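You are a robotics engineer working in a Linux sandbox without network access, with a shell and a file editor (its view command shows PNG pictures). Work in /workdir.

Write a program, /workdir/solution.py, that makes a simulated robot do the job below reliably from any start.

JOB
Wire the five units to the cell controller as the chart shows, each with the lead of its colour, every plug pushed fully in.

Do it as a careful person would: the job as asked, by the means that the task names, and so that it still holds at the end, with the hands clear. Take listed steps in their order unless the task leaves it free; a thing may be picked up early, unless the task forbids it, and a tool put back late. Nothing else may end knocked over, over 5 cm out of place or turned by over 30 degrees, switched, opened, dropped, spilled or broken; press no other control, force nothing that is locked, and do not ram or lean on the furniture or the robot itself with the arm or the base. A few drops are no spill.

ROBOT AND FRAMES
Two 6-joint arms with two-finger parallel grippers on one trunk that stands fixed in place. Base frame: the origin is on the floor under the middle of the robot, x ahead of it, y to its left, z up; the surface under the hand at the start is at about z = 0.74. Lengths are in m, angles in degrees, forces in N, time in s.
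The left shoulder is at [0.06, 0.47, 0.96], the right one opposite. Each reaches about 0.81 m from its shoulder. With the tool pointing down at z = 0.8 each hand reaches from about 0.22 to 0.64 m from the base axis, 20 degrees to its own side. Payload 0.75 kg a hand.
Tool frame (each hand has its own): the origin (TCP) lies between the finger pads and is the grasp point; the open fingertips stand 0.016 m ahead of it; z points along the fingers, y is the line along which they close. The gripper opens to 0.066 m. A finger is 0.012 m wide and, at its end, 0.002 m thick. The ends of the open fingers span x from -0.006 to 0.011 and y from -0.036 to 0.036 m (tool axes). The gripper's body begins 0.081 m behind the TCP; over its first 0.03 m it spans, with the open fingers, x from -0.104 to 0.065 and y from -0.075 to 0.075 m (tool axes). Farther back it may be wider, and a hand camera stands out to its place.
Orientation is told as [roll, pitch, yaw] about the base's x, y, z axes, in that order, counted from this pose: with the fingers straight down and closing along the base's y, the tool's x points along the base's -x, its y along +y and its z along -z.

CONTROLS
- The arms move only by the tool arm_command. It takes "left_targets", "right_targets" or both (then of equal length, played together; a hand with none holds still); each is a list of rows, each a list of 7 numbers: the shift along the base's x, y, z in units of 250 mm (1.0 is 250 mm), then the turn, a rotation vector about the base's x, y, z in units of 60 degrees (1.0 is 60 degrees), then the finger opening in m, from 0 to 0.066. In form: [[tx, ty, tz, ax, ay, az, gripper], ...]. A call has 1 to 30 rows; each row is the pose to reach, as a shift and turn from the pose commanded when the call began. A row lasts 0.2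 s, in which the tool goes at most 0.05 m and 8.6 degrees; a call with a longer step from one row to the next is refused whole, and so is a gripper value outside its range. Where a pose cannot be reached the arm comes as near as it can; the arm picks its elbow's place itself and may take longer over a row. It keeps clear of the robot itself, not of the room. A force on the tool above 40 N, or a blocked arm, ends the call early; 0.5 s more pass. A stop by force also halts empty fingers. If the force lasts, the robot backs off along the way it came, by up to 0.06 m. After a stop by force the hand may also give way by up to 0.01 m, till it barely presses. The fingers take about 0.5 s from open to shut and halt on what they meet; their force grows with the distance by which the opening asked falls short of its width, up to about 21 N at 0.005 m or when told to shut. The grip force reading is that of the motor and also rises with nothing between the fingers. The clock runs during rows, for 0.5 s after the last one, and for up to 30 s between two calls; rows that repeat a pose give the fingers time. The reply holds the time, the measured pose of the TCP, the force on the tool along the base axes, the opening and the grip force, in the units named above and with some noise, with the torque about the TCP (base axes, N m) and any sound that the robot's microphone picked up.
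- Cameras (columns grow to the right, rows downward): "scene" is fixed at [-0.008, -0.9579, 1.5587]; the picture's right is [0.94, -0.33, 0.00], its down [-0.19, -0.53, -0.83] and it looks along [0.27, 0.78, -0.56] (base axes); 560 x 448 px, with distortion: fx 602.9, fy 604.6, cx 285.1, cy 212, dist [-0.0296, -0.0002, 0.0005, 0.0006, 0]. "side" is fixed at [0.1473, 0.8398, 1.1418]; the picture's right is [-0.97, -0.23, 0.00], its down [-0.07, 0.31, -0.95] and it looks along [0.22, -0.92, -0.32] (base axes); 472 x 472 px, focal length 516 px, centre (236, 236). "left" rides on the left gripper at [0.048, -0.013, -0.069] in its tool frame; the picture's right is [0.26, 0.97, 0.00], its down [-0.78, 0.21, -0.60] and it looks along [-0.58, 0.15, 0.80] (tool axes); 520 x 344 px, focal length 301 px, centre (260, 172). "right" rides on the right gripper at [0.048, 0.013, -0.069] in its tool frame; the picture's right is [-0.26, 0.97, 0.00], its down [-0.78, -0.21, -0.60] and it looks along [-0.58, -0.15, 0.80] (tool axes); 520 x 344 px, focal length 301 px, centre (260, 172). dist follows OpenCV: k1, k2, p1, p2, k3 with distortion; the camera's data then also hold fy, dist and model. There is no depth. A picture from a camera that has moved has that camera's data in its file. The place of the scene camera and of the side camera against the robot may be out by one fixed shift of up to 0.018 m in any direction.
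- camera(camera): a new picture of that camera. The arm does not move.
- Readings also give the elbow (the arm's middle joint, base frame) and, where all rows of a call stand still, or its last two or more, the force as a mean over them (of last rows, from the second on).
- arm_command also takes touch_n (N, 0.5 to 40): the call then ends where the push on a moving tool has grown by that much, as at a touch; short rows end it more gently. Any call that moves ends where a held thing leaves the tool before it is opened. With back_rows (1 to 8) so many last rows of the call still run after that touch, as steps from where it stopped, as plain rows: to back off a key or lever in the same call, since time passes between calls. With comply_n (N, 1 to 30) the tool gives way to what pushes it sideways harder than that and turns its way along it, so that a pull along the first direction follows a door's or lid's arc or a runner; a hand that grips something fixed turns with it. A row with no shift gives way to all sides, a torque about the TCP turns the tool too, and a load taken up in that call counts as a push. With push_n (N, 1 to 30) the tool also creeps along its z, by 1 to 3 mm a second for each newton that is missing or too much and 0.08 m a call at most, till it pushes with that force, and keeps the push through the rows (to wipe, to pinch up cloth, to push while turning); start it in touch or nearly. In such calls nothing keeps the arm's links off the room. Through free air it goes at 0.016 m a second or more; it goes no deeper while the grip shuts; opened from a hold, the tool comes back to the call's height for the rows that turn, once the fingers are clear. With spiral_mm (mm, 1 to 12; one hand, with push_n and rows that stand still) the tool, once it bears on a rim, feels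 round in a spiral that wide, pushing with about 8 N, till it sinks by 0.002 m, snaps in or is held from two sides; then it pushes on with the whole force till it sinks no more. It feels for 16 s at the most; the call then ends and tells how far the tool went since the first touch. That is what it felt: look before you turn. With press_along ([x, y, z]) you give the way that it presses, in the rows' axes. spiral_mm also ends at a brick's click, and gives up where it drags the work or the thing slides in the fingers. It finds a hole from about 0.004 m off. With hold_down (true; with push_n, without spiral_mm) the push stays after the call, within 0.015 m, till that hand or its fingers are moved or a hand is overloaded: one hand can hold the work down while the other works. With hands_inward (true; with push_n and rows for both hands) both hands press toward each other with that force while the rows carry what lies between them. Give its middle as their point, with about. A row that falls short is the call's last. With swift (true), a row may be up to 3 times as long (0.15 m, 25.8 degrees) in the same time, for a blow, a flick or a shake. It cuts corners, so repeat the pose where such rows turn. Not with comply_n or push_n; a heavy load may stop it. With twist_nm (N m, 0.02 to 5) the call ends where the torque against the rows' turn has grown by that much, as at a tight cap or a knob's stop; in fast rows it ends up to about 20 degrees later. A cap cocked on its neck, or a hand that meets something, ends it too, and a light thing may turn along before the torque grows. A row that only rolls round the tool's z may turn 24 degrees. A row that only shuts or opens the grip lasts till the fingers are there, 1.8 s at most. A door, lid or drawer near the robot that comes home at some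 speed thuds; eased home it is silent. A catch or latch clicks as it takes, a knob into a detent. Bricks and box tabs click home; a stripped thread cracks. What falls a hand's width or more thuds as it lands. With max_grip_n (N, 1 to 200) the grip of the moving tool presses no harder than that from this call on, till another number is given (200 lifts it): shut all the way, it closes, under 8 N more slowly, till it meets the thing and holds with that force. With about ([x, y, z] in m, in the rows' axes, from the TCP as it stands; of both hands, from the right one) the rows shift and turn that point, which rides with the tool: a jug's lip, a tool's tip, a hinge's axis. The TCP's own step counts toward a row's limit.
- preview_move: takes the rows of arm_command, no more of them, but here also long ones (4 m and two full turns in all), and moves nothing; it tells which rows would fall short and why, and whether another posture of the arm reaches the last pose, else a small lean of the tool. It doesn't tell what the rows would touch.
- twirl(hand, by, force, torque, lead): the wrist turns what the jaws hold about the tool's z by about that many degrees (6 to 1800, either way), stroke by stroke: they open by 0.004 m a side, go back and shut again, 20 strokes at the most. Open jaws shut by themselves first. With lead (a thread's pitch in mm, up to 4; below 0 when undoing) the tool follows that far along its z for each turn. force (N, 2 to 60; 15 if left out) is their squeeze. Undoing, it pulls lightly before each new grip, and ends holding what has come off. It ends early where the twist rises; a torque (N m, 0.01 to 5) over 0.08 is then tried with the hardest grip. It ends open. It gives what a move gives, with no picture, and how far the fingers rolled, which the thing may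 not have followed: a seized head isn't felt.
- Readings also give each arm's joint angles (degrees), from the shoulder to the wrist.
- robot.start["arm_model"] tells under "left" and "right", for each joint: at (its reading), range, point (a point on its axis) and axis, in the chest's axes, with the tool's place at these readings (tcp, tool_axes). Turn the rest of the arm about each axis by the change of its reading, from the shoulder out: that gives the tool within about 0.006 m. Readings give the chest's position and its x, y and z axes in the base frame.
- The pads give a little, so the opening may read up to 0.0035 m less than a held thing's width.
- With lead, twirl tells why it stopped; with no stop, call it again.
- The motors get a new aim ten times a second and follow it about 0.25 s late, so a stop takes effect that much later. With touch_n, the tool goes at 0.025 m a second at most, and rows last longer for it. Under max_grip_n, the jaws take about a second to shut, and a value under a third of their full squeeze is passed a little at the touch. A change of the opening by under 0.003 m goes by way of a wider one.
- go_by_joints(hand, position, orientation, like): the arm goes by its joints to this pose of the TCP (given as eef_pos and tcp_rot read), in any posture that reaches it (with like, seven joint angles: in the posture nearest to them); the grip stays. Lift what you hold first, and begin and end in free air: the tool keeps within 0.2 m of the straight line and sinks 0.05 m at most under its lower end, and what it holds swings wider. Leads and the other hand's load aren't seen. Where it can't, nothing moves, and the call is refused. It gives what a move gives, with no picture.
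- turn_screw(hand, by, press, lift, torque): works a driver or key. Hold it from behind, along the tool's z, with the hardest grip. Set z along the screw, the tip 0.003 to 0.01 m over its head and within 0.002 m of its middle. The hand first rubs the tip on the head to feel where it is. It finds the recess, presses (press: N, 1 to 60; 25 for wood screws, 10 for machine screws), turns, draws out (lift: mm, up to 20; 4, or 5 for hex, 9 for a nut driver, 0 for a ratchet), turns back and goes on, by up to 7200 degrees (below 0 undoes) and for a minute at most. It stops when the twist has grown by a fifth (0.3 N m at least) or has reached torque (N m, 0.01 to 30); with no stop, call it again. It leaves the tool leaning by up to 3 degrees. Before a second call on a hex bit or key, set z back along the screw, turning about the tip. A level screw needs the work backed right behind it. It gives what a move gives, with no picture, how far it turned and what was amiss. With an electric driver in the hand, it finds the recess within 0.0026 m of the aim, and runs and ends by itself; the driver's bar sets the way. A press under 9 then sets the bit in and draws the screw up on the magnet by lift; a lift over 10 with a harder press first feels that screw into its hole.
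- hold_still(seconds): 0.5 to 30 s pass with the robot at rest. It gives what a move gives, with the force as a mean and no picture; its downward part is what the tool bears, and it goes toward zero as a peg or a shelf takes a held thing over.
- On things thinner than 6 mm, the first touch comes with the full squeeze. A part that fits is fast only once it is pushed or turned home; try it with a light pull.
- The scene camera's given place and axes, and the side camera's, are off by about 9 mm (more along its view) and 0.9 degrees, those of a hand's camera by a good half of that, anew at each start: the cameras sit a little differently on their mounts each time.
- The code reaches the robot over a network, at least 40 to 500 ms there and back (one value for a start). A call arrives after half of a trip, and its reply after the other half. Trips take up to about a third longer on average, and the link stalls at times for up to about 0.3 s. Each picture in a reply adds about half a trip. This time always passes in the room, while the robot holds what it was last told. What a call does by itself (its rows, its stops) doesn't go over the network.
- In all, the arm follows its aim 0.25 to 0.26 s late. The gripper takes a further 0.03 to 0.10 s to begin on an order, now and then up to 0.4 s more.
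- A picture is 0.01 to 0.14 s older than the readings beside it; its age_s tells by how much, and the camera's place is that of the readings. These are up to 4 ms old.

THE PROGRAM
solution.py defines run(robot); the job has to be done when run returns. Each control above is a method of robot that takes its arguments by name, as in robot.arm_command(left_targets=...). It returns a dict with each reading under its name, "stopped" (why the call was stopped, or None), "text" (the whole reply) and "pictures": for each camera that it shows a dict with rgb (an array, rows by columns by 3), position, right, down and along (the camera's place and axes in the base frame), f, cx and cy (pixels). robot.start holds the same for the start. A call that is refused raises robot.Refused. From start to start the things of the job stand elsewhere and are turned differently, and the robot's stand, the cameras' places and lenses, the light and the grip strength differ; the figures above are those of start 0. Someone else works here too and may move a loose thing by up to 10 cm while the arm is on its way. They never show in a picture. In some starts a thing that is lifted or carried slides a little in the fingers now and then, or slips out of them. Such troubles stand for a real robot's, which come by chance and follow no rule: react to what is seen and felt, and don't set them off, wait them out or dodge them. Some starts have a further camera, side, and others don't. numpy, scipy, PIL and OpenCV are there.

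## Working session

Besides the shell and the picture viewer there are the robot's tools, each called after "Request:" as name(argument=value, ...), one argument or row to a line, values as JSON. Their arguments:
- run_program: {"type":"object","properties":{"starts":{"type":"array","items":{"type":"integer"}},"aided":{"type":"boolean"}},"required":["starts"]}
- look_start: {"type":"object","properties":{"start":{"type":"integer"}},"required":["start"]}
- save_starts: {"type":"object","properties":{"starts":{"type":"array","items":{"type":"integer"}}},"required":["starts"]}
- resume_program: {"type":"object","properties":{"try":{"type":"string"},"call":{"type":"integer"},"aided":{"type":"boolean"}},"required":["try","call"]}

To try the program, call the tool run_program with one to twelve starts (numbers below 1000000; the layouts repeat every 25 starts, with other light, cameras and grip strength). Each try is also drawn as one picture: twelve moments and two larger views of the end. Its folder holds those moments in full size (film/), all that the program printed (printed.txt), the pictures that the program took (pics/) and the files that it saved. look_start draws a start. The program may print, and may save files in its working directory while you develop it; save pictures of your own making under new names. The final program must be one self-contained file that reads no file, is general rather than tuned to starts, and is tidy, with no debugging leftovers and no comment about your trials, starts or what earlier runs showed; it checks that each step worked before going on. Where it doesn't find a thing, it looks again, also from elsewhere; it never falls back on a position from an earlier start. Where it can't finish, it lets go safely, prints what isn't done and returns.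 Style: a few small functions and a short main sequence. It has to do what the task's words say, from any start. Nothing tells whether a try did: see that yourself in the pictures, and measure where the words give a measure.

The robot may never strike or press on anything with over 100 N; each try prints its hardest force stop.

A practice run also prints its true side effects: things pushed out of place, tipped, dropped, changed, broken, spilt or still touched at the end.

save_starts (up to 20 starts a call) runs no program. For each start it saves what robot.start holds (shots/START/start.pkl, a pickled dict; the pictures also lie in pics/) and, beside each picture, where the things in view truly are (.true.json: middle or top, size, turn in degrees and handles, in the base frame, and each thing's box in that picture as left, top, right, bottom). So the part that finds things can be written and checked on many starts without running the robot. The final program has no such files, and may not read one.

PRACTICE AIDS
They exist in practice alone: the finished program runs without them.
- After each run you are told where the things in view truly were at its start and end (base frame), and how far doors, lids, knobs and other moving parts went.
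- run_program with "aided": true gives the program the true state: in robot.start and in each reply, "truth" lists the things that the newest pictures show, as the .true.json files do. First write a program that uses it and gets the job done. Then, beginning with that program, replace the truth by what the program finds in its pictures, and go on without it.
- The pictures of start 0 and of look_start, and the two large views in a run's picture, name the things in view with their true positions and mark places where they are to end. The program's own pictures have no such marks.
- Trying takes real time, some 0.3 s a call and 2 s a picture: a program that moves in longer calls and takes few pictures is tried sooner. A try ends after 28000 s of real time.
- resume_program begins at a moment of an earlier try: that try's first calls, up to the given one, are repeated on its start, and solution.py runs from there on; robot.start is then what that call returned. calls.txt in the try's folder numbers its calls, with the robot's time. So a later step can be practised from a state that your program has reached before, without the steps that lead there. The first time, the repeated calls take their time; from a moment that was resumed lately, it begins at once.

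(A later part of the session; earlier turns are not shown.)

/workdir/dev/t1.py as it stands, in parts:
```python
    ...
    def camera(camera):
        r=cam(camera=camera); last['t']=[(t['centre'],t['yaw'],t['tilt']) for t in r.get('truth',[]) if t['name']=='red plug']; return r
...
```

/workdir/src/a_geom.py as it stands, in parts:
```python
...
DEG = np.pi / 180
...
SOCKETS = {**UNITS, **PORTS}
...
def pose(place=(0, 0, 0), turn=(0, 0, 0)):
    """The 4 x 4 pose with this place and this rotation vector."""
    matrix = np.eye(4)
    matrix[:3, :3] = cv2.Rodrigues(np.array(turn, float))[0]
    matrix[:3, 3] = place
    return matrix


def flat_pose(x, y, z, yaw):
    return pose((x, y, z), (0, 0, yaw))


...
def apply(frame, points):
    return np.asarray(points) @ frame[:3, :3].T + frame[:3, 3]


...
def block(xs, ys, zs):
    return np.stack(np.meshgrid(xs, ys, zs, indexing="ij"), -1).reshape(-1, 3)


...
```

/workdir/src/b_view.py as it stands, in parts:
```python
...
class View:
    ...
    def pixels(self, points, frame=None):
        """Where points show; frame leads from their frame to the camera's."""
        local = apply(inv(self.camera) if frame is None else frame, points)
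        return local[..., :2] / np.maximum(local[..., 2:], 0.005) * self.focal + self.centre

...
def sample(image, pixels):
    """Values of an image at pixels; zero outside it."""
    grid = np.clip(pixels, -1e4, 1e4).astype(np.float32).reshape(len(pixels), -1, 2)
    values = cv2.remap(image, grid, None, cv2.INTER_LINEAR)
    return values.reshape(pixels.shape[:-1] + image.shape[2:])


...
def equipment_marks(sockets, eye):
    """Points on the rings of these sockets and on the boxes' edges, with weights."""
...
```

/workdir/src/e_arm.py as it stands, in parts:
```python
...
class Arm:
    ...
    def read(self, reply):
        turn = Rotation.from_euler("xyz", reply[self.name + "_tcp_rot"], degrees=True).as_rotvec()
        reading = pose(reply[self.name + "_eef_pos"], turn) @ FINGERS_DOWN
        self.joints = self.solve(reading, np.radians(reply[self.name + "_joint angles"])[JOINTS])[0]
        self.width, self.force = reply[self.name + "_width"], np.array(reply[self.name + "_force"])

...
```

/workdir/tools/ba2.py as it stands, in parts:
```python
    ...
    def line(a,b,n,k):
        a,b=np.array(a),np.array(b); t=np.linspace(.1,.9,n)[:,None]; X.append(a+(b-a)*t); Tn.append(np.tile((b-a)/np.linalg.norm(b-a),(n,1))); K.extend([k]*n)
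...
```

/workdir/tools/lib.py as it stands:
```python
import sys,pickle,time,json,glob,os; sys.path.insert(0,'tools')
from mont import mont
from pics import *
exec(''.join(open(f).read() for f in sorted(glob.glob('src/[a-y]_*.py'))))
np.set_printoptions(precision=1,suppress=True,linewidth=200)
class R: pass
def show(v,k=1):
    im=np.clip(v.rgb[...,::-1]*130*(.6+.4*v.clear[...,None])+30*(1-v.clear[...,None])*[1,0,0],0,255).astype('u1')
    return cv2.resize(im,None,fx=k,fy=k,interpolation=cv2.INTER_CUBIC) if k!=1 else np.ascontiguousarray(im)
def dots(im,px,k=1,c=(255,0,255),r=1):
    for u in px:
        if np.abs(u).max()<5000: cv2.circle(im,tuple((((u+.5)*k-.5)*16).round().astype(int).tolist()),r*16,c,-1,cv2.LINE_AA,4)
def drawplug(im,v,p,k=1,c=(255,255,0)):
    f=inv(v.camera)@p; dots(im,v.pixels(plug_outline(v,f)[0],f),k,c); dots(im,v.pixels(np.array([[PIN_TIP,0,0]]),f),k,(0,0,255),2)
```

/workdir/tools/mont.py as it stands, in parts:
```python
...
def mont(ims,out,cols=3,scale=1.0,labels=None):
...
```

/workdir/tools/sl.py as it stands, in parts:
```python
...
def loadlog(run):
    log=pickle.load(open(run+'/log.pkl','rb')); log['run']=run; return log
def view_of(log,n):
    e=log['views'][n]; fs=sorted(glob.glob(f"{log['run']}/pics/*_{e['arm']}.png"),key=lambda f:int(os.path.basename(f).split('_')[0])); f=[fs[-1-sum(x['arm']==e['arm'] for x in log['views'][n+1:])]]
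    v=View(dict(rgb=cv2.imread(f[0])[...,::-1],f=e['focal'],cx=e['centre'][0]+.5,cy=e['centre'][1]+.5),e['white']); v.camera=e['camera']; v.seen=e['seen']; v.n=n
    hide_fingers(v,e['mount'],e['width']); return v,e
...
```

Request:
run_program(
  starts=[5,16,17,20],
  aided=true,
)

```text
start 5: the program ran to its end; ended at 39 s after 16 calls; force stops 0; side effects: none; picture: runs/012_start5/film.png
truly, at the start (base frame, m): blue lead middle [0.316, 0.312, 0.743]; blue plug middle [0.447, 0.276, 0.747], turned -120.0 degrees; blue plug middle [0.412, 0.216, 0.747], turned -120.0 degrees; red lead middle [0.334, 0.035, 0.744]; red plug middle [0.467, 0.07, 0.747], turned -92.0 degrees; red plug middle [0.465, 0.0, 0.747], turned -93.0 degrees; black lead middle [0.344, -0.042, 0.743]; black plug middle [0.475, -0.081, 0.747], turned -120.0 degrees; black plug middle [0.438, -0.141, 0.747], turned -121.0 degrees; yellow lead middle [0.369, -0.185, 0.743]; yellow plug middle [0.508, -0.169, 0.747], turned -94.0 degrees; yellow plug middle [0.491, -0.239, 0.747], turned -94.0 degrees; green lead middle [0.388, -0.306, 0.743]; green plug middle [0.523, -0.325, 0.747], turned -111.0 degrees; green plug middle [0.496, -0.39, 0.747], turned -113.0 degrees
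truly, at the end (base frame, m): blue lead middle [0.316, 0.312, 0.743]; blue plug middle [0.447, 0.276, 0.747], turned -120.0 degrees; blue plug middle [0.412, 0.216, 0.747], turned -120.0 degrees; red lead middle [0.334, 0.035, 0.744]; red plug middle [0.467, 0.07, 0.747], turned -92.0 degrees; red plug middle [0.465, 0.0, 0.747], turned -93.0 degrees; black lead middle [0.344, -0.042, 0.743]; black plug middle [0.475, -0.081, 0.747], turned -120.0 degrees; black plug middle [0.438, -0.141, 0.747], turned -121.0 degrees; yellow lead middle [0.369, -0.185, 0.743]; yellow plug middle [0.508, -0.169, 0.747], turned -94.0 degrees; yellow plug middle [0.491, -0.239, 0.747], turned -94.0 degrees; green lead middle [0.388, -0.306, 0.743]; green plug middle [0.523, -0.325, 0.747], turned -111.0 degrees; green plug middle [0.496, -0.39, 0.747], turned -113.0 degrees
[16] loose 10 bench [551.3 -61.4 739.5  10.6] [544.4 -69.1 739.8  -5. ]
real s 57 cpu 14

start 16: the program ran to its end; ended at 37 s after 16 calls; force stops 0; side effects: none; picture: runs/012_start16/film.png
truly, at the start (base frame, m): blue lead middle [0.284, 0.276, 0.743]; blue plug middle [0.419, 0.299, 0.747], turned -95.0 degrees; blue plug middle [0.412, 0.229, 0.747], turned -95.0 degrees; red lead middle [0.344, 0.149, 0.743]; red plug middle [0.481, 0.169, 0.747], turned -96.0 degrees; red plug middle [0.469, 0.1, 0.747], turned -100.0 degrees; black lead middle [0.312, 0.043, 0.744]; black plug middle [0.449, 0.026, 0.747], turned -108.0 degrees; black plug middle [0.42, -0.037, 0.747], turned -115.0 degrees; yellow lead middle [0.351, -0.12, 0.743]; yellow plug middle [0.487, -0.112, 0.747], turned -101.0 degrees; yellow plug middle [0.473, -0.18, 0.747], turned -101.0 degrees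; green lead middle [0.317, -0.258, 0.743]; green plug middle [0.451, -0.231, 0.747], turned -94.0 degrees; green plug middle [0.446, -0.301, 0.747], turned -94.0 degrees
truly, at the end (base frame, m): blue lead middle [0.284, 0.276, 0.743]; blue plug middle [0.419, 0.299, 0.747], turned -95.0 degrees; blue plug middle [0.412, 0.229, 0.747], turned -95.0 degrees; red lead middle [0.344, 0.149, 0.743]; red plug middle [0.481, 0.169, 0.747], turned -96.0 degrees; red plug middle [0.469, 0.1, 0.747], turned -100.0 degrees; black lead middle [0.312, 0.043, 0.744]; black plug middle [0.449, 0.026, 0.747], turned -108.0 degrees; black plug middle [0.42, -0.037, 0.747], turned -115.0 degrees; yellow lead middle [0.351, -0.12, 0.743]; yellow plug middle [0.487, -0.112, 0.747], turned -101.0 degrees; yellow plug middle [0.473, -0.18, 0.747], turned -101.0 degrees; green lead middle [0.317, -0.258, 0.743]; green plug middle [0.451, -0.231, 0.747], turned -94.0 degrees; green plug middle [0.446, -0.301, 0.747], turned -94.0 degrees
[16] loose 10 bench [549.3 -23.8 739.6  -7.3] [543.2 -14.6 739.9   7.8]
real s 57 cpu 16

start 17: the program ran to its end; ended at 31 s after 16 calls; force stops 0; side effects: none; picture: runs/012_start17/film.png
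truly, at the start (base frame, m): blue lead middle [0.358, 0.41, 0.743]; blue plug middle [0.484, 0.459, 0.747], turned -82.0 degrees; blue plug middle [0.493, 0.389, 0.747], turned -85.0 degrees; red lead middle [0.353, 0.329, 0.743]; red plug middle [0.487, 0.296, 0.747], turned -118.0 degrees; red plug middle [0.452, 0.236, 0.747], turned -119.0 degrees; black lead middle [0.377, 0.047, 0.743]; black plug middle [0.499, 0.11, 0.747], turned -78.0 degrees; black plug middle [0.513, 0.041, 0.747], turned -78.0 degrees; yellow lead middle [0.32, 0.014, 0.743]; yellow plug middle [0.455, -0.006, 0.747], turned -107.0 degrees; yellow plug middle [0.427, -0.069, 0.747], turned -115.0 degrees; green lead middle [0.345, -0.112, 0.743]; green plug middle [0.472, -0.16, 0.747], turned -125.0 degrees; green plug middle [0.431, -0.217, 0.747], turned -126.0 degrees
truly, at the end (base frame, m): blue lead middle [0.358, 0.41, 0.743]; blue plug middle [0.484, 0.459, 0.747], turned -82.0 degrees; blue plug middle [0.493, 0.389, 0.747], turned -85.0 degrees; red lead middle [0.353, 0.329, 0.743]; red plug middle [0.487, 0.296, 0.747], turned -118.0 degrees; red plug middle [0.452, 0.236, 0.747], turned -119.0 degrees; black lead middle [0.377, 0.047, 0.743]; black plug middle [0.499, 0.11, 0.747], turned -78.0 degrees; black plug middle [0.513, 0.041, 0.747], turned -78.0 degrees; yellow lead middle [0.32, 0.014, 0.743]; yellow plug middle [0.455, -0.006, 0.747], turned -107.0 degrees; yellow plug middle [0.427, -0.069, 0.747], turned -115.0 degrees; green lead middle [0.345, -0.112, 0.743]; green plug middle [0.472, -0.16, 0.747], turned -125.0 degrees; green plug middle [0.431, -0.217, 0.747], turned -126.0 degrees
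[16] loose 10 bench [548.9  74.5 740.3  -7.6] [550.2  74.3 739.1 -14.5]
real s 47 cpu 12

start 20: the program ran to its end; ended at 36 s after 16 calls; force stops 0; side effects: none; picture: runs/012_start20/film.png
truly, at the start (base frame, m): blue lead middle [0.362, 0.303, 0.743]; blue plug middle [0.499, 0.296, 0.747], turned -107.0 degrees; blue plug middle [0.476, 0.231, 0.747], turned -112.0 degrees; red lead middle [0.392, 0.189, 0.744]; red plug middle [0.522, 0.157, 0.747], turned -117.0 degrees; red plug middle [0.492, 0.094, 0.747], turned -116.0 degrees; black lead middle [0.325, 0.014, 0.743]; black plug middle [0.46, -0.009, 0.747], turned -115.0 degrees; black plug middle [0.43, -0.073, 0.747], turned -115.0 degrees; yellow lead middle [0.374, -0.133, 0.744]; yellow plug middle [0.51, -0.134, 0.747], turned -106.0 degrees; yellow plug middle [0.491, -0.201, 0.747], turned -105.0 degrees; green lead middle [0.364, -0.215, 0.743]; green plug middle [0.493, -0.257, 0.747], turned -123.0 degrees; green plug middle [0.455, -0.316, 0.747], turned -123.0 degrees; wiring chart middle [0.76, -0.11, 0.873], turned -96.0 degrees
truly, at the end (base frame, m): blue lead middle [0.362, 0.303, 0.743]; blue plug middle [0.499, 0.296, 0.747], turned -107.0 degrees; blue plug middle [0.476, 0.231, 0.747], turned -112.0 degrees; red lead middle [0.392, 0.189, 0.744]; red plug middle [0.522, 0.157, 0.747], turned -117.0 degrees; red plug middle [0.492, 0.094, 0.747], turned -116.0 degrees; black lead middle [0.325, 0.014, 0.743]; black plug middle [0.46, -0.009, 0.747], turned -115.0 degrees; black plug middle [0.43, -0.073, 0.747], turned -115.0 degrees; yellow lead middle [0.374, -0.133, 0.744]; yellow plug middle [0.51, -0.134, 0.747], turned -106.0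 degrees; yellow plug middle [0.491, -0.201, 0.747], turned -105.0 degrees; green lead middle [0.364, -0.215, 0.743]; green plug middle [0.493, -0.257, 0.747], turned -123.0 degrees; green plug middle [0.455, -0.316, 0.747], turned -123.0 degrees
[16] loose 10 bench [545.9 -19.9 739.7  -5.8] [548.1 -21.4 739.8  -7.8]
real s 54 cpu 13
```

```bash
cd /workdir && grep -h look runs/012_start*/log.txt | cut -c1-30 | tr '\n' ';'; python - <<'E'
__name__='m'
exec(open('tools/sl.py').read())
ims=[];lab=[]
for run in sorted(glob.glob('runs/012*')):
    log=loadlog(run)
    for e in log['views'][:5]:
        v,e=view_of(log,e['n']); im=show(v); ims.append(im); lab.append(f"{run[-2:]} {e['arm']} {e['n']}")
        if e['seen']: m=equipment_marks(list(SOCKETS),v.camera[:3,3])[0][:,:3]; dots(im,v.pixels(m[::3]))
mont(ims,'view/a.png',5,.7,lab)
E
```

```text
 look 0 l call 2 seen 6 corr [; look 2 r call 7 seen 6 corr [; look 4 r call 12 seen 4 corr ; look 5 l call 14 seen 4 corr ; look 6 l call 16 seen 7 corr ; look 0 l call 2 seen 7 corr [; look 2 r call 7 seen 5 corr [; look 4 r call 12 seen 5 corr ; look 5 l call 14 seen 3 corr ; look 6 l call 16 seen 4 corr ; look 0 l call 2 seen 6 corr [; look 2 r call 7 seen 6 corr [; look 4 r call 12 seen 5 corr ; look 5 l call 14 seen 4 corr ; look 6 l call 16 seen 2 corr ; look 0 l call 2 seen 9 corr [; look 2 r call 7 seen 7 corr [; look 4 r call 12 seen 5 corr ; look 5 l call 14 seen 4 corr ; look 6 r call 16 seen 6 corr ;
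```

View /workdir/view/a.png

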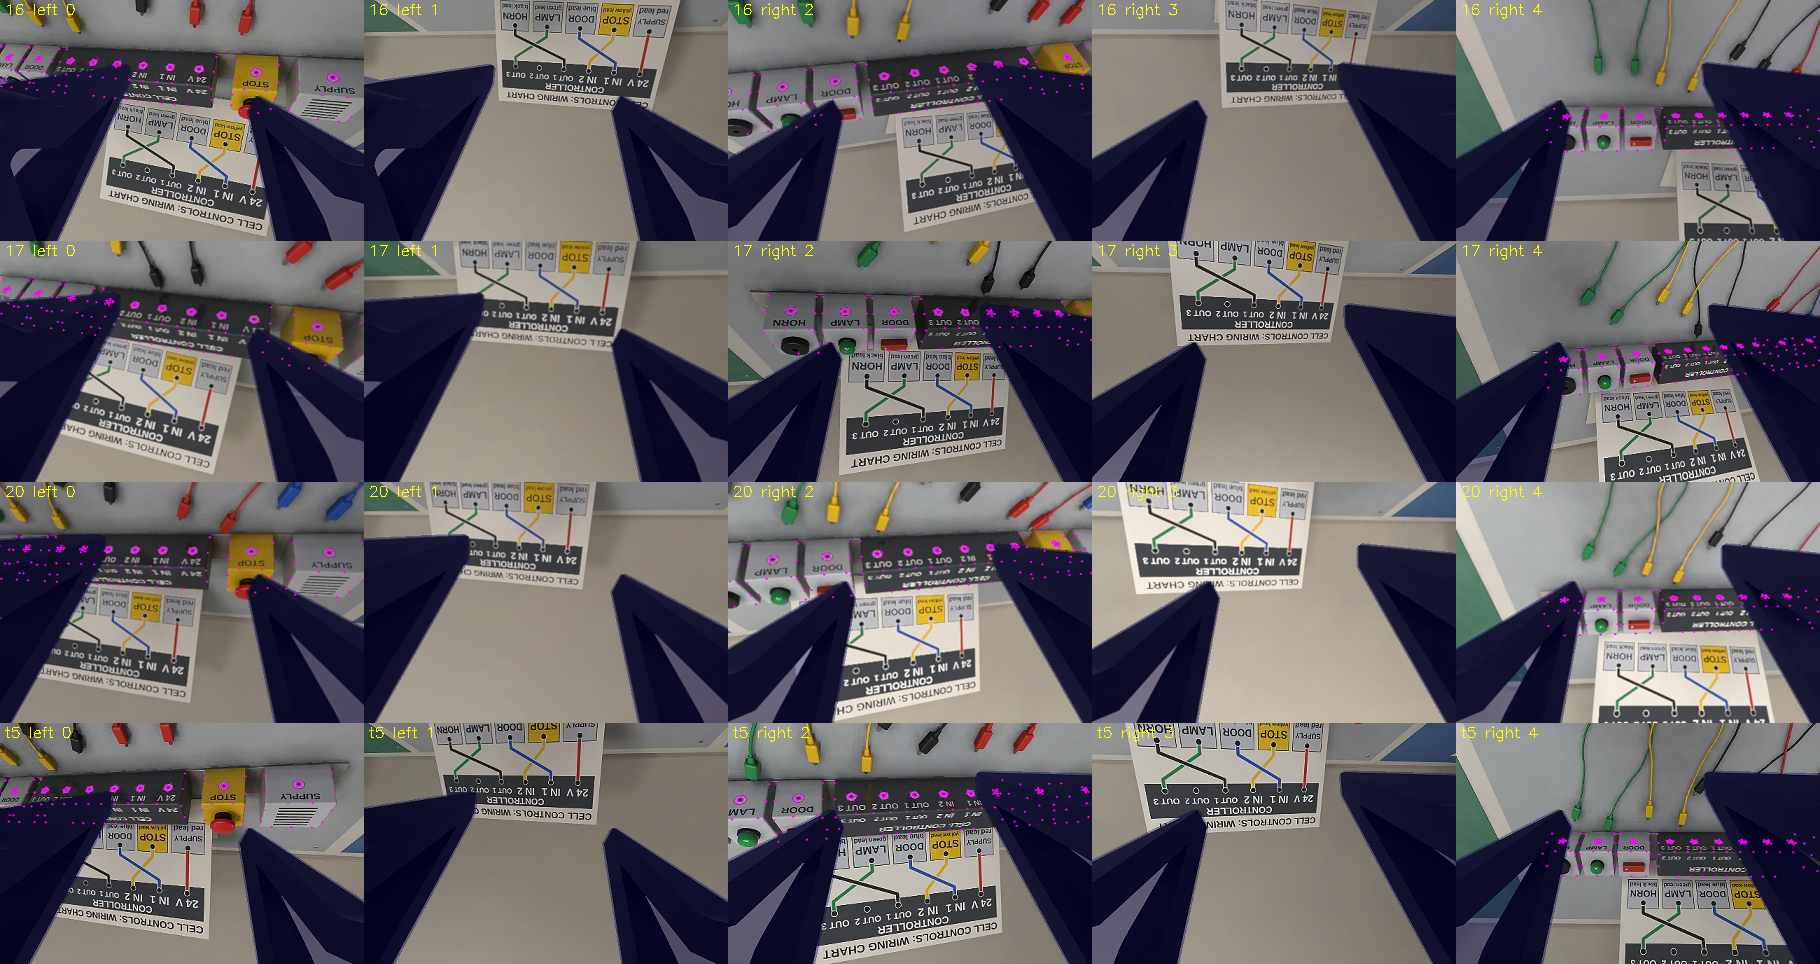

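```bash
cd /workdir && cat > tools/c1.py <<'E'
__name__='m'
exec(open('tools/sl.py').read())
log=loadlog('runs/012_start20'); ims=[]
C=flat_pose(.76-.546-.0965,-.11+.02+.008,0,-6*DEG)
for n in (0,2,4,3):
    v,e=view_of(log,n)
    F=C@pose((0,0,0),(0,27*DEG,0))
    P=block([0],np.arange(.25,-.25,-.001),np.arange(.32,-.02,-.001))
    px=v.pixels(apply(F,P)).reshape(500,340,2).transpose(1,0,2)
    im=np.clip(sample(v.rgb,np.ascontiguousarray(px))[...,::-1]*130,0,255).astype('u1'); im=cv2.resize(im,None,fx=1.6,fy=1.6)
    for k in range(0,500,50): cv2.line(im,(int(k*1.6),0),(int(k*1.6),12),(0,0,255))
    for k in range(20,340,50): cv2.line(im,(0,int(k*1.6)),(12,int(k*1.6)),(0,0,255))
    ims.append(im)
mont(ims,'view/a.png',2,1)
E
python tools/c1.py
```

```text
(no output)
```

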